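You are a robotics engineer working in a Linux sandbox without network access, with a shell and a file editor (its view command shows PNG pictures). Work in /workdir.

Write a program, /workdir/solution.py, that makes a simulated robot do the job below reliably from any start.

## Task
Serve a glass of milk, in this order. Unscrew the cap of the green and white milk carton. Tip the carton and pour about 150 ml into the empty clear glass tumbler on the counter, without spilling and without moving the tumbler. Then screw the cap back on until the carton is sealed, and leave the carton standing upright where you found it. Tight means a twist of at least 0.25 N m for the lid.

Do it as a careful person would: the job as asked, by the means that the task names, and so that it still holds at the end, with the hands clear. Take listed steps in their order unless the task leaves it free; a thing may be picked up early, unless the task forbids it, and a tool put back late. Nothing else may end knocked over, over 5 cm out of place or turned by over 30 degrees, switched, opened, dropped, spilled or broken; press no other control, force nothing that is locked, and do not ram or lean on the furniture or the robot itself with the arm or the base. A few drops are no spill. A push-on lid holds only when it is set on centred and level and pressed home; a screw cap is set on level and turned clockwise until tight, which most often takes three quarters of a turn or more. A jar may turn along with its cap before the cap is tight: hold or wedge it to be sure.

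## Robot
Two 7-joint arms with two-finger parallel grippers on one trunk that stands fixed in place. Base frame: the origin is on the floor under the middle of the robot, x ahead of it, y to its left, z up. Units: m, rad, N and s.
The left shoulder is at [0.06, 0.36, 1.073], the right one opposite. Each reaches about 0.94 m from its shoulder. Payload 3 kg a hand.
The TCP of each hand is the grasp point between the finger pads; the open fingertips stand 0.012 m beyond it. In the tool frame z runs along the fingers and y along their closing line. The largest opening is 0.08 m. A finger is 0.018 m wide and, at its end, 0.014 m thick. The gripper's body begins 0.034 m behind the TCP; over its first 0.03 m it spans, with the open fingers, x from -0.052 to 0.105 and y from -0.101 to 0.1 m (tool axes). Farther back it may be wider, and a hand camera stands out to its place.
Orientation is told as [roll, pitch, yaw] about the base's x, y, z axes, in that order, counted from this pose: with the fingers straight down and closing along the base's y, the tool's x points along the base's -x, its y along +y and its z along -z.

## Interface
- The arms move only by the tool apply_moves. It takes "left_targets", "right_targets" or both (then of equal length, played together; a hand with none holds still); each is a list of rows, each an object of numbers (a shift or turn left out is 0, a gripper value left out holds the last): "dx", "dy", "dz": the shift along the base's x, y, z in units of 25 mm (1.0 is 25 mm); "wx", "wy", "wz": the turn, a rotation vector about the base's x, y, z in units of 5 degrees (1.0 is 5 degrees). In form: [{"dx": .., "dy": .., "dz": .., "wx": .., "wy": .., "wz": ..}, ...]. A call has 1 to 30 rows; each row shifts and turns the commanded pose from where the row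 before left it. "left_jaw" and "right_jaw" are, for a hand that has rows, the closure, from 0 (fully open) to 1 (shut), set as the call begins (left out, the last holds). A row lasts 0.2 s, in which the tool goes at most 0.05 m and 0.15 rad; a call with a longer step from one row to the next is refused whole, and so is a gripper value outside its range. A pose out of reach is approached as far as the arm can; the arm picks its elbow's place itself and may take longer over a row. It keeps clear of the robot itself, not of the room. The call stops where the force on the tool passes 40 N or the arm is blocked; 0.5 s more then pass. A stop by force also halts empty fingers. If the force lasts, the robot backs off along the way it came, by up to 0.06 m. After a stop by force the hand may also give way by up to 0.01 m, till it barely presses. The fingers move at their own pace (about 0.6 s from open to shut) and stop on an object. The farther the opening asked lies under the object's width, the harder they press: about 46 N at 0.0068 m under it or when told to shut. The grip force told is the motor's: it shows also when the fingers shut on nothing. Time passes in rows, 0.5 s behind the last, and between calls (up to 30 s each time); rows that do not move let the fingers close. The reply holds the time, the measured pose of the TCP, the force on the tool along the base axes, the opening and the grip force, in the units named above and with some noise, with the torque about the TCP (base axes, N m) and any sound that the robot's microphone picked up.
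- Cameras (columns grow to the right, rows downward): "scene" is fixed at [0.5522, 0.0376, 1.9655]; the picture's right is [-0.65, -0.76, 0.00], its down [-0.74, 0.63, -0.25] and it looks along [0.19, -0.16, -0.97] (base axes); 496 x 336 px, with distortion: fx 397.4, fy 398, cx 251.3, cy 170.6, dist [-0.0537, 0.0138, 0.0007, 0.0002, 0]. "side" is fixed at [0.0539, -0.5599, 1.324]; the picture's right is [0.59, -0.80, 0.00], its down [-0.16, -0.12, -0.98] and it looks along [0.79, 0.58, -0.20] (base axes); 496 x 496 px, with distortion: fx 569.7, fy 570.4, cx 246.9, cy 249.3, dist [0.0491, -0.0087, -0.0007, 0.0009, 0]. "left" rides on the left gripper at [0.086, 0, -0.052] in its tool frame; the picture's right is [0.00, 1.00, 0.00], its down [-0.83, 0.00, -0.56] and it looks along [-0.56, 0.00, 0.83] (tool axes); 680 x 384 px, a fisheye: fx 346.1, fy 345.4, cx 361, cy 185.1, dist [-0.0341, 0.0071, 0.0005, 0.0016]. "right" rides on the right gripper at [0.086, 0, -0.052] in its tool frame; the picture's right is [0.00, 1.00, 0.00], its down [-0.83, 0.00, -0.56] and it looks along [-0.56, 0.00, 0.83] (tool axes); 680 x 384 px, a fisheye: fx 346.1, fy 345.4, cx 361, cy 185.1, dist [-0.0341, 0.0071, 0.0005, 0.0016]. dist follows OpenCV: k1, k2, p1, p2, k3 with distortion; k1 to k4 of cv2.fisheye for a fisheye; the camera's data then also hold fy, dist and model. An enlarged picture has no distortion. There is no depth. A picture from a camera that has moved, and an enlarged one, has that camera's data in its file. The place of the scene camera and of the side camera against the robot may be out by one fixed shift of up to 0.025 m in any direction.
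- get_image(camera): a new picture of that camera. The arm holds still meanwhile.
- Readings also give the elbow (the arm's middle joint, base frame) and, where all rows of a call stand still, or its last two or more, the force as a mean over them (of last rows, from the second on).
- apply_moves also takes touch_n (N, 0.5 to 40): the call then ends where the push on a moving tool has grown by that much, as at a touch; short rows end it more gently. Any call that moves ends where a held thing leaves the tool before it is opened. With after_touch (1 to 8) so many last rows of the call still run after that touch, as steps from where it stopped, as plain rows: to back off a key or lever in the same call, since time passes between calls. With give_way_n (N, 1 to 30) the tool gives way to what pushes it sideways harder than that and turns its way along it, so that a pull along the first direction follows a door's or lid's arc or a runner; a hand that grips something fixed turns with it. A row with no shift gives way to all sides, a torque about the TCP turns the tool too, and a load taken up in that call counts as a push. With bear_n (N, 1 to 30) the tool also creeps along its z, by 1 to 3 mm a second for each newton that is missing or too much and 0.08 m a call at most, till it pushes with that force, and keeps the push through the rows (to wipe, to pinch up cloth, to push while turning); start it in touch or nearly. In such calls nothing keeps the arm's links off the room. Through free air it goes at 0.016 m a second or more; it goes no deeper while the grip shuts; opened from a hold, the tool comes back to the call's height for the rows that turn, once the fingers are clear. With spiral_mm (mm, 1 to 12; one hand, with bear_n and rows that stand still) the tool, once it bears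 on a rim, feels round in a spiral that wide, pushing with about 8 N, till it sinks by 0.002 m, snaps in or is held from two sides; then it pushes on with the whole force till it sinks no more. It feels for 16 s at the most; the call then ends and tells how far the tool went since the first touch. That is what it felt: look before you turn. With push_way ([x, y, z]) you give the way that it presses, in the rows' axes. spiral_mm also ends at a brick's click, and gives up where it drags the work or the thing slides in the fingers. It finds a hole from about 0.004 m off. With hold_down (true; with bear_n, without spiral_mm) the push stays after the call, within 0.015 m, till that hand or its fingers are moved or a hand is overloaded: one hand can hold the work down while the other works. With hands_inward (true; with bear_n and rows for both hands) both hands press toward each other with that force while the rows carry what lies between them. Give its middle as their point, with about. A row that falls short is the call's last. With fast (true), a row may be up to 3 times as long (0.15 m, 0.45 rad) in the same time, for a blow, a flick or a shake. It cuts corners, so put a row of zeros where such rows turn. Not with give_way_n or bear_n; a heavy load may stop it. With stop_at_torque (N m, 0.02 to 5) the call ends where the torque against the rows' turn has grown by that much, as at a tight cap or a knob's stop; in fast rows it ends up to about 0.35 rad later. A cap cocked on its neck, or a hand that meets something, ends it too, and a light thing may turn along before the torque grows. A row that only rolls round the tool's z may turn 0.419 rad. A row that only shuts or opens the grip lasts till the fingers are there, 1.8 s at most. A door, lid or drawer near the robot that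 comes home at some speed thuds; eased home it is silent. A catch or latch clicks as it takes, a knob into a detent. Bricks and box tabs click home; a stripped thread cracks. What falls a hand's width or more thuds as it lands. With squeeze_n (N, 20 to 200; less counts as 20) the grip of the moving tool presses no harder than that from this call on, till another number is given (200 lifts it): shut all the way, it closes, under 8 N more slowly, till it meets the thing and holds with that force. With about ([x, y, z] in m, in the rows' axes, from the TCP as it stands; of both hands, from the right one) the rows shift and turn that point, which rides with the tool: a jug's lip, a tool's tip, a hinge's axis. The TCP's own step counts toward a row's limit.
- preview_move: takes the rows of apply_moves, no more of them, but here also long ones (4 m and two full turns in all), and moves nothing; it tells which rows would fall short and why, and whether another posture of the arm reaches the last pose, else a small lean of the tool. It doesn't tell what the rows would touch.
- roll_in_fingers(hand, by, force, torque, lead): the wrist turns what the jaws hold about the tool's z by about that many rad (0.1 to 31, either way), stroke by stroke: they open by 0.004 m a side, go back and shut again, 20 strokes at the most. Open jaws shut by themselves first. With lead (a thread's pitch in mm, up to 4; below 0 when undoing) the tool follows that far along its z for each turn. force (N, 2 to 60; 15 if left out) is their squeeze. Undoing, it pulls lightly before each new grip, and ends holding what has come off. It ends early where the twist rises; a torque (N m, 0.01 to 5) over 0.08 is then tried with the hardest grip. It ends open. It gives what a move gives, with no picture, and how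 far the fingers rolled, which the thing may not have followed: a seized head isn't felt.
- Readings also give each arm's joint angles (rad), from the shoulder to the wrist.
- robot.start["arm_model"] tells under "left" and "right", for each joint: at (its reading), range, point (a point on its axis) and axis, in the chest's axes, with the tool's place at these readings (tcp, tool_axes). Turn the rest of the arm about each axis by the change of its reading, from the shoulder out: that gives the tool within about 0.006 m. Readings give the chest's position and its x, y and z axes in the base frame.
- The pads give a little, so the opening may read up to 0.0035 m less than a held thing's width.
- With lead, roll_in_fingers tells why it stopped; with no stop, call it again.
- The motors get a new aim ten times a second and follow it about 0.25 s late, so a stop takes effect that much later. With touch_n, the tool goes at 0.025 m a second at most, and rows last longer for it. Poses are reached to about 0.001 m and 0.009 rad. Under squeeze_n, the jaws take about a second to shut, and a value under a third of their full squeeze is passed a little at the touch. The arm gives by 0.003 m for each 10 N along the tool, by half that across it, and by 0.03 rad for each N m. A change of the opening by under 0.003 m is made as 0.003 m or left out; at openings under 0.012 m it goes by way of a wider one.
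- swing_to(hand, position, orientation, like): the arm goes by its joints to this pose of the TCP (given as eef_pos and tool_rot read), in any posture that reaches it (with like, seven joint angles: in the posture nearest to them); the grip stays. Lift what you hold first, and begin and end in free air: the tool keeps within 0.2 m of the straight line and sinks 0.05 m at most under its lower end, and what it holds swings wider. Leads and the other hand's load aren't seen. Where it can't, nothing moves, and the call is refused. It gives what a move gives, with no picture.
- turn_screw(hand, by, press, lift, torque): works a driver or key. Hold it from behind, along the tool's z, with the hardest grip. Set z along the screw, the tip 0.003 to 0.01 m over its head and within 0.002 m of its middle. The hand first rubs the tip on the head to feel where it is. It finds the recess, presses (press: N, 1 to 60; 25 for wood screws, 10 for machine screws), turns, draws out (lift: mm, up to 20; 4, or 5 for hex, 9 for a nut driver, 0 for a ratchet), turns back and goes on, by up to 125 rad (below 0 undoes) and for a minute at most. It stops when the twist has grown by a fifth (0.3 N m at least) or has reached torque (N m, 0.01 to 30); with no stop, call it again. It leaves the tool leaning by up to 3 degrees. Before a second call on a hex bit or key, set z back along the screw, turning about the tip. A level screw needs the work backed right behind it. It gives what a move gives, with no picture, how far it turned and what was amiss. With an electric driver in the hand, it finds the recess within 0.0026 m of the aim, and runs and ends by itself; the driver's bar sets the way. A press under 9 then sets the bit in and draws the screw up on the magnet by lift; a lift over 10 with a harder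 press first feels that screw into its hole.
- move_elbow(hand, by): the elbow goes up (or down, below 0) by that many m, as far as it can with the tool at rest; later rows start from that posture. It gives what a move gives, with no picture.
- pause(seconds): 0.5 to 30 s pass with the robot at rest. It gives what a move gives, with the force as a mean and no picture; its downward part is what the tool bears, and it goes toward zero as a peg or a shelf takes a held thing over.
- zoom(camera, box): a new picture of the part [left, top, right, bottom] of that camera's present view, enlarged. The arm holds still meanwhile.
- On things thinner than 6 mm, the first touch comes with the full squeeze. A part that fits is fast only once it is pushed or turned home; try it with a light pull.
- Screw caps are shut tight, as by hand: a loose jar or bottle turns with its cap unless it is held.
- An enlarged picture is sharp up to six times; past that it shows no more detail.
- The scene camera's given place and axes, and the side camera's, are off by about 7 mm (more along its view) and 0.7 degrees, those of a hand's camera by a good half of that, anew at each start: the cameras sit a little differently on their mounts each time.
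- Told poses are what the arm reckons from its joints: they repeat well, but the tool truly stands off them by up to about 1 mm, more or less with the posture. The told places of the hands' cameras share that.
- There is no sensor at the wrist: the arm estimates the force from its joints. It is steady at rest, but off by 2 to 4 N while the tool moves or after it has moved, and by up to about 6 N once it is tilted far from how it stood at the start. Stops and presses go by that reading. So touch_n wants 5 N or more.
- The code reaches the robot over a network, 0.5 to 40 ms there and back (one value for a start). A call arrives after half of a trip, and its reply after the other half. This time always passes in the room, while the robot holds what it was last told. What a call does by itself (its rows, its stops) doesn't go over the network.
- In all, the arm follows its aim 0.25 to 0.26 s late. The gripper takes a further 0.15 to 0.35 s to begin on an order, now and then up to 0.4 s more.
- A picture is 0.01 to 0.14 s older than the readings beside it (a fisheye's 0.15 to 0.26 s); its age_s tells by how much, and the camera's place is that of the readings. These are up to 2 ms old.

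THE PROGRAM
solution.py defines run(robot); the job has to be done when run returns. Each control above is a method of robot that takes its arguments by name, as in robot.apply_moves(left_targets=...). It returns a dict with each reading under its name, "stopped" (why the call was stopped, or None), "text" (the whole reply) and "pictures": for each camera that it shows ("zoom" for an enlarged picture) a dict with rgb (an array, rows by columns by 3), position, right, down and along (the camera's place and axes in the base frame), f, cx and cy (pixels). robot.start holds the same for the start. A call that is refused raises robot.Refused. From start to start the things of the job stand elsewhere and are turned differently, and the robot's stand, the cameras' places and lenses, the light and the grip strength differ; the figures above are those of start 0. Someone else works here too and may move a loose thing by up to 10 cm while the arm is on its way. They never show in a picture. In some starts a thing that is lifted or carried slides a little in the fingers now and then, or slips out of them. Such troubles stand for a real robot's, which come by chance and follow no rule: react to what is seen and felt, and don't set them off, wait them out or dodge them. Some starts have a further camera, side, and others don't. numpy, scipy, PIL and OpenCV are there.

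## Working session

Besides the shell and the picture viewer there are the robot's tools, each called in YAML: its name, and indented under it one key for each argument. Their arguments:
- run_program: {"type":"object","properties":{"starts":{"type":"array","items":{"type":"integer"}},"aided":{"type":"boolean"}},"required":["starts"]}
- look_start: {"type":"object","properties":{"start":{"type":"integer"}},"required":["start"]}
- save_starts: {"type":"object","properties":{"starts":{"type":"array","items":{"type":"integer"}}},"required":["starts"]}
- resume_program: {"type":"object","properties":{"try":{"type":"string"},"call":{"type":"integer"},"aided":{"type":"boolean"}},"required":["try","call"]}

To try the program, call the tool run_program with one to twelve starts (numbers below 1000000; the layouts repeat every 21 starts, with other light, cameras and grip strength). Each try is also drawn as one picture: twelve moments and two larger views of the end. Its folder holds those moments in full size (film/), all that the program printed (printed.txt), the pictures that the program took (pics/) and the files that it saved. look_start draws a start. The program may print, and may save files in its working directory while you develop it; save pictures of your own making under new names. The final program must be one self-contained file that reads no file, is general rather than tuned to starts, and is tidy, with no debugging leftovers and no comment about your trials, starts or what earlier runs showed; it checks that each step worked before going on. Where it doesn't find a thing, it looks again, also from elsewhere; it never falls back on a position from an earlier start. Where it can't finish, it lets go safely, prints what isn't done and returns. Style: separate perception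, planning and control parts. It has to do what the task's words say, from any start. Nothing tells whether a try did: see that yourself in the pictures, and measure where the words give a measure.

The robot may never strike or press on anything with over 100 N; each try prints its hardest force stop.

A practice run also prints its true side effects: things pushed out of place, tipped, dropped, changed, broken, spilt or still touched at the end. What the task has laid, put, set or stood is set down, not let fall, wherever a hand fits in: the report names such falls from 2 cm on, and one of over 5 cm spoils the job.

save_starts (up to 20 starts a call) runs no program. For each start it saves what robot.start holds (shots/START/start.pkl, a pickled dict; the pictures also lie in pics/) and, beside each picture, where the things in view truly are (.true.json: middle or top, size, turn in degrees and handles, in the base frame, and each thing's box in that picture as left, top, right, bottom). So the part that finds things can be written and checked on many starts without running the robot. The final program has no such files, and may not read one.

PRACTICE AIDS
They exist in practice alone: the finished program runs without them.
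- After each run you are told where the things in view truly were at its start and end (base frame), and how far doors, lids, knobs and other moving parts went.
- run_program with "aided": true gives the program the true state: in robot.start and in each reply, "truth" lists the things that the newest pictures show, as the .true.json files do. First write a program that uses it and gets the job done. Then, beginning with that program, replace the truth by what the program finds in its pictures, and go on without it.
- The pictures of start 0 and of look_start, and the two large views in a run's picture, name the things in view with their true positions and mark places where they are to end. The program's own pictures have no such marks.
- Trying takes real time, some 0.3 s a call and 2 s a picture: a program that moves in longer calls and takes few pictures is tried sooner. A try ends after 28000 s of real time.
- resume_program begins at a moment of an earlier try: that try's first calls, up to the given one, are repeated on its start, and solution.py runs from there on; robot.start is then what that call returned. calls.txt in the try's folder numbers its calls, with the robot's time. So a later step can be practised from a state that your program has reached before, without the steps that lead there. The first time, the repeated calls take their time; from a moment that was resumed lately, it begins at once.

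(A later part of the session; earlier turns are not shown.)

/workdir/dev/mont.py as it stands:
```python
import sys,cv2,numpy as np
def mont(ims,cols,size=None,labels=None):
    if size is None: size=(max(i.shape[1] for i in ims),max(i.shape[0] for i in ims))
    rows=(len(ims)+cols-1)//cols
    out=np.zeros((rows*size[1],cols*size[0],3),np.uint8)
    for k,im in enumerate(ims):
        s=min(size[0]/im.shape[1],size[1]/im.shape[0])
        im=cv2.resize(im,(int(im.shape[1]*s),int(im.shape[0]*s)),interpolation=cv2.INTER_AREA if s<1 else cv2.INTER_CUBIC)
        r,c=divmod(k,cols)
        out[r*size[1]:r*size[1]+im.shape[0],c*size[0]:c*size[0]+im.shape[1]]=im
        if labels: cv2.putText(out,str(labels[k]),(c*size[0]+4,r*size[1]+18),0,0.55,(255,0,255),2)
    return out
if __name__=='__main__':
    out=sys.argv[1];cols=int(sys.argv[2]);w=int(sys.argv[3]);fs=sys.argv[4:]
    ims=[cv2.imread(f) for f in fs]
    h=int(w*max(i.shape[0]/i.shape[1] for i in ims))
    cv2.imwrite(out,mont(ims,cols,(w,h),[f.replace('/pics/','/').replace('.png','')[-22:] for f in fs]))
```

```bash
cd /workdir && cat src/c_plan.py
```

```text
# ----------------------------------------------------------------------------- planning

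GRIP_HEIGHTS = (0.140, 0.153)   # the higher one passes over the glass
GRIP_SHORT = 0.005          # the TCP stays this far short of the carton's axis
CARRY_LIFT = 0.020
STAND_OFF = 0.130
FULL_TILT = np.radians(105)
HOVER = 0.050               # the helper looks at neck or cap with its TCP this far above
CAP_GRIP = 0.0135           # from the cap's rim up to the TCP that holds it

HAND_BALLS = np.array(
    [(x, y, z, 0.020) for x in (-0.012, 0.012) for y in (-0.085, -0.045, 0, 0.045, 0.085) for z in (-0.056, -0.09)]
    + [(0.086, 0, -0.054, 0.022), (0.06, 0, -0.085, 0.014)]
    + [(-0.038, y, z, 0.014) for y in (-0.01, 0.01) for z in (-0.055, -0.08)]
    + [(0, s * y, z, r) for s in (-1, 1) for y, z, r in ((0.06, -0.13, 0.03), (0.047, 0, 0.012), (0.055, -0.025, 0.014))])
CARTON_FROM_NECK = np.array(
    [(h - NECK_HEIGHT, a * CARTON_SIDE / 2, b * CARTON_SIDE / 2)
     for h in np.linspace(0, SHOULDER_HEIGHT + 0.003, 9) for a in (-1, 0, 1) for b in (-1, 0, 1) if a or b])


def angle_about(axis, u, v):
    u, v = (w - np.multiply.outer(w @ axis, axis) for w in (u, v))
    return np.arctan2(np.cross(u, v) @ axis, np.sum(u * v, -1))


def two_turns(outer, inner, start, end, branch):
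    """Angles about two axes at right angles that take start to end; nan where there are none."""
    a, b = end @ outer, start @ inner
    rest = np.sum(start * start, -1) - a ** 2 - b ** 2
    middle = (np.multiply.outer(a, outer) + np.multiply.outer(b, inner)
              + np.multiply.outer(branch * np.sqrt(np.where(rest > 0, rest, np.nan)), np.cross(outer, inner)))
    return angle_about(outer, middle, end), angle_about(inner, start, middle)


class ArmModel:
    """Kinematics of one arm, for batches of postures, with balls that wrap its links."""

    def __init__(self, model, chest):
        self.home = np.array(model["at"])
        self.low, self.high = np.array(model["range"]).T
        self.point = np.array(model["point"]) + chest
        self.axis = unit(np.array(model["axis"]))
        self.tcp = np.array(model["tcp"]) + chest
        self.axes = nearest_rotation(np.array(model["tool_axes"]).T)
        self.cross = np.cross(np.eye(3), self.axis[:, None, :])
        self.ball_link, self.ball_centre, self.ball_radius = map(np.array, zip(*self._link_balls()))

    def _link_balls(self):
        shoulder, upper, elbow, wrist = self.point[1:5]
        fore = self.axis[4] * np.sign(self.axis[4] @ (wrist - elbow))
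        hinge, tool = self.axis[5], self.axes[:, 2]
        offset = self.tcp - wrist - tool * (tool @ (self.tcp - wrist))
        return ([(2, shoulder + t * (upper - shoulder), 0.07) for t in (0.5, 1.0)]
                + [(3, elbow + t * self.axis[3], 0.07) for t in (-0.05, 0.05)]
                + [(4, wrist - t * fore, 0.062) for t in (0.31, 0.25, 0.2)]
                + [(4, wrist - t * fore + 0.08 * hinge, 0.04) for t in (0.17, 0.12, 0.07)]
                + [(4, wrist + t * hinge, 0.058) for t in (0.035, 0.075)]
                + [(5, wrist, 0.058), (5, wrist + offset / 2 - 0.02 * tool, 0.052)]
                + [(5, wrist + offset + t * tool, 0.052) for t in (-0.035, 0.0, 0.035)]
                + [(6, self.tcp - 0.13 * tool, 0.052)])

    def _turns(self, joint, angle):
        k = self.cross[joint]
        return np.eye(3) + np.sin(angle)[:, None, None] * k + (1 - np.cos(angle))[:, None, None] * (k @ k)

    def _frames(self, q):
        turned, moved, frames = np.eye(3), 0.0, []
        for joint, point in enumerate(self.point):
            own = self._turns(joint, q[:, joint] - self.home[joint])
            moved = moved + (turned @ (point - own @ point)[..., None])[..., 0]
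            turned = turned @ own
            frames.append((turned, moved))
        return (np.stack(part, 1) for part in zip(*frames))

    def balls(self, q):
        turned, moved = self._frames(q.reshape(-1, 7))
        centres = np.einsum("nkij,kj->nki", turned[:, self.ball_link], self.ball_centre) + moved[:, self.ball_link]
        return centres.reshape(q.shape[:-1] + (-1, 3))

    def freedom(self, q):
        """How far (rad) a posture is from the joint limits and from the stretched elbow."""
        return np.minimum(np.minimum(q - self.low, self.high - q).min(-1), q[..., 3] - 0.5)

    def postures(self, pose, count=60):
        """Postures that reach a pose, in closed form for a sweep of the last joint."""
        last = np.tile(np.linspace(self.low[6], self.high[6], count), 4) - self.home[6]
        wrist_branch, shoulder_branch = np.repeat([[1, 1, -1, -1], [1, -1, 1, -1]], count, axis=1)
        shoulder, elbow, wrist, axis = self.point[0], self.point[3], self.point[4], self.axis
        back = lambda m: m.transpose(0, 2, 1)
        whole = pose_axes(pose) @ self.axes.T
        six = whole @ back(self._turns(6, last))
        wrist_now = pose[:3] + whole @ (self.point[6] - self.tcp) + six @ (wrist - self.point[6])
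        u, v = wrist - elbow, shoulder - elbow
        cosine = (u @ u + v @ v - np.sum((wrist_now - shoulder) ** 2, 1)) / (2 * np.sqrt((u @ u) * (v @ v)))
        bend = angle_about(axis[3], u, v)
        t4 = bend - np.sign(bend) * np.arccos(np.where(np.abs(cosine) < 1, cosine, np.nan))
        t5, t6 = two_turns(axis[4], axis[5], np.einsum("nji,nj->ni", six, shoulder - wrist_now),
                           back(self._turns(3, t4)) @ v - u, wrist_branch)
        three = six @ back(self._turns(3, t4) @ self._turns(4, t5) @ self._turns(5, t6))
        t1, t2 = two_turns(axis[0], axis[1], axis[2], three @ axis[2], shoulder_branch)
        t3 = angle_about(axis[2], axis[3], back(self._turns(0, t1) @ self._turns(1, t2)) @ three @ axis[3])
        q = (np.column_stack([t1, t2, t3, t4, t5, t6, last]) + self.home - self.low) % (2 * np.pi) + self.low
        return q[np.all(q <= self.high, 1) & (np.abs(q[:, 0]) < 1.8)]

    def follow(self, q, poses):
        """Postures along paths with the least joint motion, as the arm itself takes them, and their freedom."""
        q = np.broadcast_to(q, (len(poses), 7)).copy()
        axes, path, freedom = pose_axes(poses), [], []
        for k in range(poses.shape[1]):
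            for _ in range(4):
                turned, moved = self._frames(q)
                tcp = turned[:, 6] @ self.tcp + moved[:, 6]
                miss = np.hstack([poses[:, k, :3] - tcp, 0.3 * turn_between(turned[:, 6] @ self.axes, axes[:, k])])
                axis = np.einsum("nkij,kj->nki", turned, self.axis)
                lever = tcp[:, None] - np.einsum("nkij,kj->nki", turned, self.point) - moved
                jac = np.concatenate([np.cross(axis, lever), 0.3 * axis], 2)
                step = (jac @ np.linalg.solve(jac.transpose(0, 2, 1) @ jac + 1e-4 * np.eye(6), miss[..., None]))[..., 0]
                q = q + np.clip(step, -0.4, 0.4)
            path.append(q)
            freedom.append(np.where(np.linalg.norm(miss, axis=1) < 0.002, self.freedom(q), -1.0))
        return np.stack(path, 1), np.min(freedom, 0)


@dataclass
class Scene:
    edge: float             # x of the counter's front
    carton: np.ndarray      # middle of its foot
    carton_yaw: float
    glass: np.ndarray       # middle of its foot
    bare: np.ndarray        # spots where the counter itself was seen


def corner_gap(a, b):
    return np.hypot(np.maximum(a, 0), np.maximum(b, 0)) + np.minimum(np.maximum(a, b), 0)


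def room_gaps(scene, points, radius, carton_stands=False):
    """Least gap of each path to the room, and to the edge of the counter's free strip."""
    x, z = points[..., 0], points[..., 2]
    gaps = [corner_gap(scene.edge - x, z - COUNTER_Z),
            corner_gap(scene.edge + APPLIANCE_DEPTH - x, z - APPLIANCE_TOP) + 0.008]
    standing = [(scene.glass, GLASS_RADIUS, GLASS_HEIGHT)] + carton_stands * [(scene.carton, 0.05, CAP_TOP)]
    for foot, width, height in standing:
        gaps.append(corner_gap(np.hypot(x - foot[0], points[..., 1] - foot[1]) - width, z - foot[2] - height))
    least = lambda gap: (gap - radius).reshape(len(points), -1).min(1)
    return least(np.min(gaps, 0)), least(corner_gap(scene.edge + FREE_DEPTH - x, z - APPLIANCE_TOP))


def body_balls(arm, q, poses):
    centres = np.concatenate([arm.balls(q), in_base(poses, HAND_BALLS[:, :3])], -2)
    return centres, np.concatenate([arm.ball_radius, HAND_BALLS[:, 3]])


def gap_between(centres, radius, other_centres, other_radius):
    """Least gap of each path's balls to one fixed set of balls."""
    a, b = centres.reshape(len(centres), -1, 3), other_centres.reshape(-1, 3)
    apart = np.sqrt(np.maximum(np.sum(a * a, -1)[..., None] + np.sum(b * b, -1) - 2 * a @ b.T, 0))
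    return (np.min(apart - np.resize(other_radius, len(b)), -1) - np.resize(radius, a.shape[1])).min(1)


def path_cost(freedom, gap, strip_gap, wanted_gap=0.025):
    """Zero for a roomy path; 10 or more for one that cannot be taken."""
    return (3 * (np.maximum(0.5 - freedom, 0) / 0.5) ** 2 + 2 * (np.maximum(wanted_gap - gap, 0) / wanted_gap) ** 2
            + 20 * np.maximum(0.02 - strip_gap, 0) + 10 * (freedom < 0.05) + 10 * (gap < 0.004))


def rate_path(arm, scene, q, poses, neck=None, wanted_gap=0.025):
    path, freedom = arm.follow(q, poses)
    gap, strip = room_gaps(scene, *body_balls(arm, path, poses))
    if neck is not None:
        gap, strip = np.minimum((gap, strip), room_gaps(scene, in_base(poses, neck + CARTON_FROM_NECK), 0.0))
    return path, path_cost(freedom, gap, strip, wanted_gap)


def travel(waypoints):
    legs = np.diff(waypoints, axis=-2)
    return (np.linalg.norm(legs[..., :3], axis=-1) + 0.15 * np.abs(legs[..., 3:]).sum(-1)).sum(-1)


def level_pose(position, yaw, tilt=0.0):
    """Fingers level and along yaw, the camera above them; tilt rolls the hand to its right."""
    return np.array([*position, yaw, np.pi / 2, np.pi + tilt])


def grasp_pose(carton, yaw, neck):
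    """The grasp that puts the carton's neck at that place in the tool frame."""
    return level_pose(carton + (NECK_HEIGHT - neck[0]) * UP - neck[2] * heading(yaw), yaw)


def reach_poses(grasp, scene):
    """The way to a grasp: ready above the counter's front, stand-off, grasp."""
    stand_off = shifted(grasp, -STAND_OFF * heading(grasp[3]))
    ready = shifted(stand_off, 0.16 * UP - 0.03 * heading(grasp[3]))
    ready[0] = min(ready[0], scene.edge - 0.06)
    return np.array([ready, stand_off, grasp])


def eye_pose(target, yaw, elevation, distance):
    """The pose whose camera looks at target from that distance and elevation, facing along yaw."""
    pose = np.array([0, 0, 0, yaw, np.pi / 2 - elevation - EYE_LEAN, 0])
    eye = target + distance * (np.sin(elevation) * UP - np.cos(elevation) * heading(yaw))
    return shifted(pose, eye - pose_axes(pose) @ EYE_IN_TOOL)


def rest_pose(hand):
    return np.array([0.42, 0.42 * SIDE[hand], 1.32, -0.3 * SIDE[hand], 0, 0])


def down_pose(position, yaw):
    return np.array([*position, yaw, 0.0, 0.0])


def survey_poses(hand):
    """Three slanting and two steep views of the counter, all above anything that stands on it."""
    poses = []
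    for x, y, z, *angles in ((0.47, 0.25, 1.33, -25, 20, 0), (0.58, 0.28, 1.31, -55, 8, 0), (0.54, 0.06, 1.30, 15, 15, 0),
                             (0.70, 0.00, 1.36, -15, 55, 180), (0.72, 0.26, 1.36, 0, 52, 180)):
        pose = np.array([0, 0, 0, *np.radians(angles) * [SIDE[hand], 1, SIDE[hand]]])
        poses.append(shifted(pose, [x, SIDE[hand] * y, z] - pose_axes(pose) @ EYE_IN_TOOL))
    return poses


def tilt_holding(volume):
    """The tilt at which the carton holds just that many ml."""
    tilts, inner = np.radians(np.arange(100, 20, -0.25)), CARTON_SIDE - 0.002
    along = NECK_HEIGHT - np.linspace(0, SHOULDER_HEIGHT, 200)
    depth = np.clip(inner / 2 - NECK_RADIUS + along / np.tan(tilts)[:, None], 0, inner)
    return np.interp(volume, 1e6 * inner * SHOULDER_HEIGHT * depth.mean(1), tilts)


def pour_pose(hand, glass, yaw, tilt, neck):
    """The holder's pose at one tilt: the lip over the glass, as low as hand and carton allow."""
    side, cos, sin = SIDE[hand], np.cos(tilt), np.sin(tilt)
    pose = level_pose(np.zeros(3), yaw, side * tilt)
    short = 0.013 + 0.075 * max(0.0, 1 - tilt / np.radians(55))
    lip = pose_axes(pose) @ (neck + [0, side * NECK_RADIUS, 0])
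    flank = CARTON_SIDE / 2 - NECK_RADIUS
    height = max(NECK_HEIGHT * cos + flank * sin + 0.02,
                 (neck[0] + 0.032) * cos + (0.104 - NECK_RADIUS) * sin + 0.014,
                 GLASS_HEIGHT + 0.014 + (flank + (GLASS_RADIUS - 0.013) * max(cos, 0)) / max(sin, 0.8))
    return shifted(pose, glass + height * UP - short * heading(yaw - side * np.pi / 2) - lip)


def parking_places(scene, helper):
    """Places for the cap along the counter's front, where its pattern was seen to be bare."""
    places = np.array([[scene.edge + 0.05, SIDE[helper] * y, COUNTER_Z] for y in np.arange(0.0, 0.41, 0.04)])
    bare = np.linalg.norm(places[:, None] - scene.bare, axis=2).min(1) < 0.05
    return places[bare & (np.linalg.norm(places - scene.carton, axis=1) > 0.09)]


@dataclass
class Pouring:
    yaw: float
    approach: np.ndarray    # holder: from the work pose to the side of the glass
    watch: np.ndarray       # helper: from its rest pose to the pose that it watches from
    cost: float


@dataclass
class Plan:
    holder: str
    helper: str
    neck: np.ndarray        # top of the carton's neck in the holder's tool frame
    ready_posture: np.ndarray
    reach: np.ndarray       # holder: ready, stand-off, grasp
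    carry: np.ndarray       # holder: lifted, two corners, work pose
    cap_yaw: float
    cost: float


class Planner:
    """Picks the hands and their paths by playing candidates through the arm models."""

    def __init__(self, start):
        chest = np.array(start["chest position"])
        self.arms = {hand: ArmModel(start["arm_model"][hand], chest) for hand in HANDS}
        self.rest = {hand: arm.follow(arm.home, between([[*arm.tcp, 0, 0, 0], rest_pose(hand)], 8)[None])[0][0, -1]
                     for hand, arm in self.arms.items()}

    def plan(self, scene, holders=HANDS):
        """The best plan in which one of these hands holds the carton, or None."""
        best = None
        yaws = wrapped(scene.carton_yaw, np.pi / 2) + np.pi / 2 * np.array([0, -1, 1])
        for height, holder, yaw in itertools.product(GRIP_HEIGHTS, holders, yaws):
            helper = OTHER[holder]
            neck = np.array([NECK_HEIGHT - height, 0.0, GRIP_SHORT])
            extra = 0.6 * (height > GRIP_HEIGHTS[0])
            if abs(yaw) > np.radians(80) or (best and best.cost < extra + 0.5):
                continue
            for cost, ready, reach, carry, q in self._holds(holder, scene, yaw, neck):
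                cap_yaw, cap_cost = self._capping(helper, carry[-1], q, neck)
                plan, bound = Plan(holder, helper, neck, ready, reach, carry, cap_yaw, cost + extra + cap_cost), best.cost if best else 10
                if plan.cost < bound:
                    plan.cost += self.cap_route(plan, scene, parking_places(scene, helper), q)[1]
                if plan.cost < bound:
                    plan.cost += self.pouring(holder, scene, carry[-1], q, neck).cost
                if plan.cost < bound:
                    best = plan
        return best

    def _holds(self, hand, scene, yaw, neck):
        """The few best ways to take the carton along yaw and bring it to where the helper reaches."""
        arm, grasp = self.arms[hand], grasp_pose(scene.carton, yaw, neck)
        q = arm.postures(grasp)
        q = q[arm.freedom(q) > 0.05]
        if not len(q):
            return []
        q = q[np.argsort(-arm.freedom(q))][:24:3]
        reach = reach_poses(grasp, scene)
        poses = np.vstack([grasp, between(reach[::-1], 4)])
        backward, cost = rate_path(arm, scene, q, np.broadcast_to(poses, (len(q),) + poses.shape))
        keep = [k for k in np.argsort(cost)[:3] if cost[k] < 10]
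        if not keep:
            return []
        carries = np.concatenate([self._carries(grasp, level_pose([0.58, SIDE[hand] * y, grasp[2] + CARRY_LIFT], yaw + swing))
                                  for y, swing in itertools.product((0.06, -0.02, -0.10), (-0.5, 0.0, 0.5))])
        which, route = np.repeat(keep, len(carries)), np.tile(carries, (len(keep), 1, 1))
        path, carry_cost = rate_path(arm, scene, q[which], between(route, 3), neck, CARRY_LIFT)
        total = cost[which] + carry_cost + 0.5 * travel(route) + 4 * (route[:, 0, 2] - grasp[2] - CARRY_LIFT)
        holds, seen = [], set()
        for k in np.argsort(total):
            work = (round(route[k, -1, 1], 2), which[k])
            if total[k] < 10 and work not in seen and len(holds) < 5:
                seen.add(work)
                holds.append((total[k], backward[which[k], -1], reach, route[k], path[k, -1]))
        return holds

    @staticmethod
    def _carries(grasp, work):
        """Ways from just over the grasp to the work pose: straight, round the glass, or over it."""
        routes = []
        for lift, dodge in [(0.0, dodge) for dodge in (0.0, -0.05, 0.05, -0.10, 0.10)] + [(GLASS_HEIGHT, 0.0)]:
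            lifted = shifted(grasp, (CARRY_LIFT + lift) * UP)
            front = np.array([work[0], lifted[1] + dodge, lifted[2], *(lifted[3:] + work[3:]) / 2])
            routes.append([lifted, shifted(lifted, [-0.02, dodge, 0]), front, work])
        return np.array(routes)

    def way_home(self, hand, scene, grasp, pose, q, neck):
        """The holder's waypoints from a pose to just over the grasp."""
        routes = self._carries(grasp, pose)[:, ::-1]
        routes = np.concatenate([routes, routes[:1, [0, 0, 0, 3]]])
        cost = rate_path(self.arms[hand], scene, q, between(routes, 4), neck, CARRY_LIFT)[1]
        return routes[np.argmin(cost + 0.5 * travel(routes) + 4 * routes[:, -1, 2]), 1:]

    def _capping(self, helper, work, holder_q, neck):
        arm, holder = self.arms[helper], self.arms[OTHER[helper]]
        neck = in_base(work, neck)[0]
        line = neck - arm.point[0]
        yaws = np.arctan2(line[1], line[0]) - SIDE[helper] * np.array([0.0, 0.4, 0.8])
        routes = np.array([[rest_pose(helper), down_pose(neck + 0.08 * UP, yaw), down_pose(neck, yaw)] for yaw in yaws])
        poses = between(routes, 4)
        path, freedom = arm.follow(self.rest[helper], poses)
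        apart = gap_between(*body_balls(arm, path, poses), holder.balls(holder_q), holder.ball_radius)
        cost = path_cost(freedom, apart, 1.0, 0.04)
        return yaws[cost.argmin()], cost.min()

    def cap_route(self, plan, scene, places, holder_q):
        """The helper's way from beside the held carton to just over the best of these places, and its cost.

        It runs low over the counter and ends with a quarter turn.
        """
        arm, side, work = self.arms[plan.helper], SIDE[plan.helper], plan.carry[-1]
        high, low = in_base(work, plan.neck)[0, 2] + HOVER, COUNTER_Z + CAP_GRIP + CARRY_LIFT
        routes = np.array([[rest_pose(plan.helper), down_pose([0.58, y, high], yaw), down_pose([0.60, y, low], yaw),
                            down_pose([*place[:2], low], yaw), down_pose([*place[:2], low], turned)]
                           for place in places for y in (0.33 * side, 0.44 * side)
                           for yaw, turned in side * np.radians([(-45, 45), (45, -45), (0, -90)])])
        poses = between(routes, 5)
        path, cost = rate_path(arm, scene, self.rest[plan.helper], poses, wanted_gap=CARRY_LIFT)
        helper = body_balls(arm, path, poses)
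        apart = np.minimum(gap_between(*helper, *body_balls(self.arms[plan.holder], holder_q, work)),
                           gap_between(*helper, in_base(work, plan.neck + CARTON_FROM_NECK), 0.005))
        cost = cost + path_cost(1.0, apart, 1.0, 0.04) + 0.5 * travel(routes[:, 1:])
        return routes[cost.argmin(), 1:], cost.min()

    def pouring(self, hand, scene, work, q, neck):
        """The best way to pour from the work pose, and the helper's way to watch it."""
        arm = self.arms[hand]
        yaws = np.radians(np.arange(-60, 61, 10))
        routes = []
        for yaw in yaws:
            tilting = [pour_pose(hand, scene.glass, yaw, tilt, neck) for tilt in np.linspace(0, FULL_TILT, 8)]
            routes.append([work, [work[0], *tilting[0][1:]], *tilting])
        routes = np.array(routes)
        poses = np.concatenate([between(routes[:, :3], 4), routes[:, 3:]], 1)
        path, cost = rate_path(arm, scene, q, poses, neck, 0.012)
        cost = cost + 0.5 * travel(routes[:, :3])
        best = Pouring(0.0, routes[0, :3], routes[0, :3], np.inf)
        for k in np.argsort(cost)[:3]:
            if cost[k] < min(best.cost, 10):
                watch, watch_cost = self._watching(OTHER[hand], scene, arm, path[k], poses[k], neck)
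                if cost[k] + watch_cost < best.cost:
                    best = Pouring(yaws[k], routes[k, :3], watch, cost[k] + watch_cost)
        return best

    def _watching(self, helper, scene, holder, holder_path, holder_poses, neck):
        arm, target = self.arms[helper], scene.glass + 0.07 * UP
        views = np.array([eye_pose(target, -SIDE[helper] * np.radians(yaw), np.radians(21), distance)
                          for yaw in (35, 50, 65, 80, 95, 110) for distance in (0.25, 0.31)])
        routes = np.array([[rest_pose(helper), shifted(view, 0.12 * UP - 0.05 * heading(view[3])), view] for view in views])
        poses = between(routes, 4)
        path, cost = rate_path(arm, scene, self.rest[helper], poses, wanted_gap=0.04)
        centres, radius = body_balls(holder, holder_path, holder_poses)
        load = in_base(holder_poses, neck + CARTON_FROM_NECK[-8:])
        watching = body_balls(arm, path[:, -1], views)
        apart = np.minimum(gap_between(*watching, centres, radius), gap_between(*watching, load, 0.012))
        eyes = in_base(views, EYE_IN_TOOL)[:, 0]
        marks = circle(scene.glass + 0.05 * UP, 0.025, 6)
        sight = eyes[:, None, None] + np.linspace(0.1, 0.9, 12)[:, None, None] * (marks - eyes[:, None])[:, None]
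        hidden = np.maximum(0.01 - gap_between(sight, 0.0, centres[-4:], radius), 0)
        cost = (cost + path_cost(1.0, apart - 0.015, 1.0, 0.03) + 150 * hidden
                + 3 * (np.linalg.norm(eyes - target, axis=1) - 0.25))
        return routes[cost.argmin()], cost.min()
```

```bash
cd /workdir && cat src/d_move.py dev/log.py dev/lib.py; ls runs
```

```text
# ----------------------------------------------------------------------------- control

class Hand:
    """Moves one hand and reads it.  While it carries the carton, its poses ride with the carton's slide."""

    def __init__(self, robot, name, readings):
        self.robot, self.name, self.readings = robot, name, readings
        self.aim = down_pose(self.read("eef_pos"), 0.0)
        self.slide, self.mount = np.zeros(3), np.zeros(6)

    def call(self, control, **arguments):
        reply = getattr(self.robot, control)(**arguments)
        self.readings.update(reply)
        return reply["stopped"]

    def read(self, what):
        return np.array(self.readings[f"{self.name}_{what}"], float)

    def picture(self):
        return self.robot.get_image(camera=self.name)["pictures"][self.name]

    def view(self):
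        return View(self.picture(), self.mount)

    def move(self, steps, **options):
        """Plays rows of shifts (m) and turns (rad); returns why they were stopped, if they were."""
        rows = [dict(zip(("dx", "dy", "dz", "wx", "wy", "wz"), map(float, step)))
                for step in np.asarray(steps) / np.repeat([0.025, np.radians(5)], 3)]
        for first in range(0, len(rows), 30):
            stopped = self.call("apply_moves", **{self.name + "_targets": rows[first:first + 30]}, **options)
            if stopped:
                return stopped

    def glide(self, goal, speed=0.2, spin=0.7, **options):
        """One straight, gently started move; returns why it was stopped, if it was."""
        shift, pivot = np.array([self.slide[0], 0, self.slide[1]]), turn([0, self.slide[2], 0])
        tool = Rotation.from_euler("xyz", self.read("tool_rot")).as_matrix() @ FINGERS_DOWN
        here, lag = self.read("eef_pos") + tool @ shift, turn_between(pose_axes(self.aim), tool @ pivot)
        yaw, pitch, roll = np.abs(goal - self.aim)[3:]
        seconds = max(np.linalg.norm(goal[:3] - here) / speed, (np.hypot(yaw + roll, pitch) + np.linalg.norm(lag)) / spin, 0.01)
        count = int(np.ceil(seconds / 0.2)) + 2 * (seconds > 0.08)
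        pace = np.minimum(np.minimum(np.arange(count) + 1, count - np.arange(count)), 3)
        share = np.concatenate([[0], np.cumsum(pace) / pace.sum()])[:, None]
        frames = turn((1 - share) * lag) @ pose_axes(self.aim + share * (goal - self.aim)) @ pivot.T
        places = here + share * (goal[:3] - here) - frames @ shift
        stopped = self.move(np.hstack([np.diff(places, axis=0), turn_between(frames[:-1], frames[1:])]), **options)
        done = np.argmin(np.linalg.norm(places - self.read("eef_pos"), axis=1)) if stopped else -1
        self.aim = self.aim + share[done] * (goal - self.aim)
        return stopped

    def go(self, waypoints, **options):
        """Moves through free air."""
        for goal in np.atleast_2d(waypoints):
            stopped = self.glide(goal, **options)
            if stopped:
                raise Slipped(self.name) if "left the tool" in stopped else Trouble(f"the {self.name} hand was {stopped}")

    def view_from(self, pose):
        self.go(pose)
        return self.view()

    def lower(self, goal, beyond=0.005):
        """Goes down till it meets something; that is expected at the goal."""
        for _ in range(3):
            stopped = self.glide(shifted(goal, -beyond * UP), speed=0.015, touch_n=6)
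            if not stopped or self.aim[2] < goal[2] + 0.006:
                return

    def rise(self, height):
        self.go(shifted(self.aim, max(height - self.aim[2], 0) * UP))

    def swing(self, pose, posture):
        with warnings.catch_warnings():
            warnings.simplefilter("ignore")
            angles = Rotation.from_matrix(pose_axes(pose) @ FINGERS_DOWN).as_euler("xyz")
        stopped = self.call("swing_to", hand=self.name, position=pose[:3].tolist(), orientation=angles.tolist(),
                            like=posture.tolist())
        if stopped:
            raise Trouble(f"the {self.name} hand was {stopped}")
        self.aim = pose.copy()

    def open(self, width=JAW_SPAN):
        self.move(np.zeros((1, 6)), **{self.name + "_jaw": 1 - width / JAW_SPAN})

    def shut(self):
        self.open(0.0)

    def holds(self, width):
        return -0.005 < self.read("width") - width < 0.003

    def adopt_pose(self, last_joint):
        """Takes the present pose, fingers down, as the aim after the robot has turned the wrist by itself."""
        yaw = self.aim[3] + SIDE[self.name] * (self.read("joint angles")[6] - last_joint)
        self.aim = down_pose(self.read("eef_pos"), yaw + wrapped(self.read("tool_rot")[2] - yaw))


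# ---- development only
import pickle, sys, functools
np.set_printoptions(precision=4, suppress=True, linewidth=220)
_out = open("log.txt", "w"); _print = print; _stack = []; _S = [None]; _J = [None]
def print(*a):
    _print(*a, file=_out, flush=True)
    if not str(a[0]).startswith((" ", "#")): _print(*a)
def _log(*a): print(" " * len(_stack) + f" [{_S[0].n} {_S[0].clock:.1f}]", *a)
class Spy:
    def __init__(s, robot): s._r = robot; s.start = robot.start; s.Refused = robot.Refused; s.n = 0; s.rec = []; s.truth = {}; s.clock = 0; s.said = None; s._note("start", {}, robot.start)
    def _note(s, name, kw, rep):
        t0 = time.process_time()
        for t in rep.get("truth") or []: s.truth[t["name"]] = t
        s.clock = rep.get("clock", s.clock)
        s.rec.append(dict(n=s.n, name=name, tag="/".join(_stack), kw=kw, rep={k: v for k, v in rep.items() if k != "pictures"}, pics=dict(rep.get("pictures") or {})))
    def __getattr__(s, name):
        def call(**kw):
            s.n += 1
            try: rep = getattr(s._r, name)(**kw)
            except s.Refused as e: _log("REFUSED", name, e); raise
            s._note(name, kw, rep)
            if rep.get("stopped"): _log(name, "STOP:", rep['stopped'][:110])
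            for l in rep["text"].split("\n"):
                if not l.startswith(("left", "right", "chest", "clock", "stopped")) and name not in ("get_image", "zoom") and l != s.said:
                    _log(name, "text:", l[:160])
                    if l.startswith("stops so far"): s.said = l
            return rep
        return call
def _t(name):
    t = _S[0].truth.get(name)
    return np.array(t["centre"]) if t else np.full(3, np.nan)
def _tt(name):
    t = _S[0].truth.get(name)
    return f"{name} {t['centre']} y{t['yaw']} t{t['tilt']}" if t else ""
def _mm(v): return np.round(np.asarray(v) * 1000, 1)
def _hook(owner, name, say=None, nest=False):
    f = owner[name] if isinstance(owner, dict) else getattr(owner, name)
    @functools.wraps(f)
    def g(*a, **k):
        if nest: _log(">", name); _stack.append(name)
        t0 = time.process_time()
        try: r = f(*a, **k)
        except Exception as e:
            if nest: _log("!", name, repr(e)[:150])
            raise
        finally:
            if nest: _stack.pop()
        if say:
            try: _log(name, say(r, *a, **k), f"({time.process_time() - t0:.1f}s)" if time.process_time() - t0 > 0.25 else "")
            except Exception as e: _log(name, "say failed", repr(e))
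        return r
    owner.__setitem__(name, g) if isinstance(owner, dict) else setattr(owner, name, g)
_g = globals()
for _n in "survey take_carton reach_carton carry recover set_down put_back open_carton park_cap search_cap fetch_cap close_carton pour visit_glass fill_glass tip".split(): _hook(Job, _n, nest=True)
_hook(Job, "sight_neck", lambda r, j: f"{r} carton-true err {_mm(r - _t('milk carton') - [0, 0, .117])} {_tt('lid')} {_tt('milk carton')}", True)
_hook(Job, "start_thread", lambda r, j, neck, feel: f"{r} {_tt('lid')}", True)
_hook(Job, "tighten", lambda r, j: f"{np.degrees(r):.0f} deg", True)
_hook(_g, "calibrate", lambda r, p: f"{len(r[2])} spots {_mm(r[0]['left'])} {_mm(r[0]['right'])}")
_hook(_g, "find_carton", lambda r, v: f"{r[0]} q={r[1]:.2f} err {_mm(r[0][:2] - _t('milk carton')[:2])} {_tt('milk carton')}")
_hook(_g, "find_glass", lambda r, *a, **k: f"{r[0]} m={r[1]:.2f} err {_mm((r[0] - _t('tumbler'))[:2])}")
_hook(_g, "find_edge", lambda r, *a: f"{r:.3f}")
_hook(_g, "carton_unmoved", lambda r, *a: f"{r} {_tt('milk carton') if not r else ''}")
_hook(_g, "carton_seen_at", lambda r, *a: f"{r} {_tt('milk carton')}")
_hook(_g, "find_rim", lambda r, v, g: f"{_mm(r[0] - g)} q={r[1]:.2f}")
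_hook(_g, "find_spout", lambda r, v, g, c: f"{_mm(r[0] - g)} q={r[1]:.2f}")
_hook(_g, "find_cap", lambda r, v, g, c: f"{r} off {None if r is None else _mm((r - g)[:2])} {_tt('lid')}")
_hook(GripWatch, "update", lambda r, w, p: f"q={r:.2f} {_mm(w.slide[:2])} {np.degrees(w.slide[2]):.1f} {_tt('milk carton')}")
_hook(LevelGauge, "read", lambda r, w, p, most: f"{r[0]:.0f} ml q={r[1]:.2f} tilt {np.degrees(abs(_J[0].holder.aim[5] - np.pi)):.1f} age {p.get('age_s')} Fz {_J[0].holder.read('contact_force')[2]}")
_hook(Planner, "plan", lambda r, *a, **k: r and f"{r.holder} cost {r.cost:.2f} neck {r.neck[0]:.3f} yaw {np.degrees(r.reach[0, 3]):.0f} work {r.carry[-1, :4]} cap_yaw {r.cap_yaw:.2f}")
_hook(Hand, "lower", lambda r, h, goal, beyond=0: f"{h.name} ends {_mm(h.read('eef_pos') - goal[:3])} F {h.read('contact_force')}")
_hook(Hand, "shut", lambda r, h: f"{h.name} {h.read('width')} {h.read('finger_force')}")
_move = Hand.move
def _moved(h, steps, **k):
    r = _move(h, steps, **k)
    if _stack and _stack[-1] in ("start_thread", "tighten"):
        j = _J[0]; _log("   z", h.read("eef_pos"), round(np.degrees(h.read("tool_rot")[2])), h.read("contact_force"), "Mz", h.read("moment")[2], "| A", j.holder.read("contact_force")[2], j.holder.read("moment")[2], k)
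    return r
Hand.move = _moved
_glide = Hand.glide
def _glided(h, goal, **k):
    r = _glide(h, goal, **k)
    e = h.read("eef_pos") - goal[:3]
    if not r and not h.slide.any() and np.linalg.norm(e) > 0.004: _log("MISS", h.name, _mm(e), goal, h.read("joint angles"))
    return r
Hand.glide = _glided
def run(robot):
    spy = _S[0] = Spy(robot)
    try:
        _J[0] = Job(spy); _J[0].serve()
    except Exception:
        import traceback; print(traceback.format_exc())
    finally:
        for r in spy.rec: r["pics"] = {c: dict(p, rgb=cv2.imencode(".png", np.ascontiguousarray(p["rgb"]))[1]) for c, p in r["pics"].items()}
        pickle.dump(spy.rec, open("rec.pkl", "wb")); _log("end")
import glob,pickle,json,time,sys,os
for f in sorted(glob.glob('/workdir/src/[a-d]_*.py')): exec(compile(open(f).read(),f,'exec'))
from mont import mont
np.set_printoptions(precision=3,suppress=True,linewidth=200)
def load(s):
    d = pickle.load(open(f"/workdir/shots/{s}/start.pkl", "rb")); th = {}
    for f in glob.glob(f"/workdir/shots/{s}/pics/*.true.json"):
        for t in json.load(open(f))["things"]: th[t["name"]] = t
    return d, th
EDGE={0:.75,1:.70,2:.70,3:.75,4:.65,5:.70,6:.75,7:.70,8:.65,9:.70,10:.70,11:.70,12:.70,13:.65,14:.75,15:.65,16:.65,17:.65,18:.70,19:.70,20:.70}
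def true_scene(s):
    d,th=load(s); c=th['milk carton']; g=th['tumbler']
    return d,Scene(EDGE[s%21],np.array([*c['centre'][:2],.9]),np.radians(c['yaw']),np.array([*g['centre'][:2],.9]),level_grid((.6,-.5),(1,.5),.9,.04).reshape(-1,3))
def rec(name):
    R=pickle.load(open(f'/workdir/runs/{name}/rec.pkl','rb'))
    for r in R:
        for p in r['pics'].values(): p['rgb']=cv2.imdecode(p['rgb'],1)
    return R
def pics(R,tag): return [(r,next(iter(r['pics'].values()))) for r in R if r['name'] in('get_image','zoom') and r['tag'].startswith(tag)]
def bgr(p): return np.ascontiguousarray(np.clip(p['rgb'] if isinstance(p,dict) else p,0,255).astype(np.uint8)[...,::-1])
def save(ims,cols,size=None,labels=None,f='a'): cv2.imwrite(f'/workdir/v/{f}.png',mont(ims,cols,size,labels))

RUNS=['006_start1','006_start2']+[f'007_start{s}' for s in (0,3,4,5,6,7,9,12,14,17,19,21)]
def survey(R): return [(r['kw']['camera'],p) for r,p in pics(R,'survey')]
def truth(R,upto=None):
    T={}
    for r in R[:upto]:
        for t in r['rep'].get('truth') or []: T[t['name']]=t
    return T
def first_truth(R): return truth(R[:22][::-1])
def cal(n,R):
    m,own,spots=pickle.load(open('/workdir/dev/cal.pkl','rb'))[n]
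    return m,[View(p,o) for (h,p),o in zip(survey(R),own)],spots
def mviews(R,m,tag): return [(r,View(p,m[r['kw']['camera']])) for r,p in pics(R,tag)]
def draw(view,pts,col=(255,0,255),im=None,k=1):
    if im is None: im=cv2.resize(bgr(view.rgb),None,fx=k,fy=k,interpolation=cv2.INTER_CUBIC)
    for u,v in (view.project(np.reshape(pts,(-1,3)))+.5)*k-.5:
        if 0<=u<im.shape[1]-1 and 0<=v<im.shape[0]-1: im[int(round(v)),int(round(u))]=col
    return im
def crop(im,view,p,half,k=1):
    u,v=((view.project(np.array(p))+.5)*k).astype(int); h=half*k
    return cv2.copyMakeBorder(im,2000,2000,2000,2000,0)[v+2000-h:v+2000+h,u+2000-h:u+2000+h]
003_start2
004_start2
005_start2
006_start1
006_start2
007_start0
007_start12
007_start14
007_start17
007_start19
007_start21
007_start3
007_start4
007_start5
007_start6
007_start7
007_start9
008_start14
009_start14
010_start14
011_start12
011_start2
011_start5
011_start9
012_start12
012_start2
012_start5
012_start9
```

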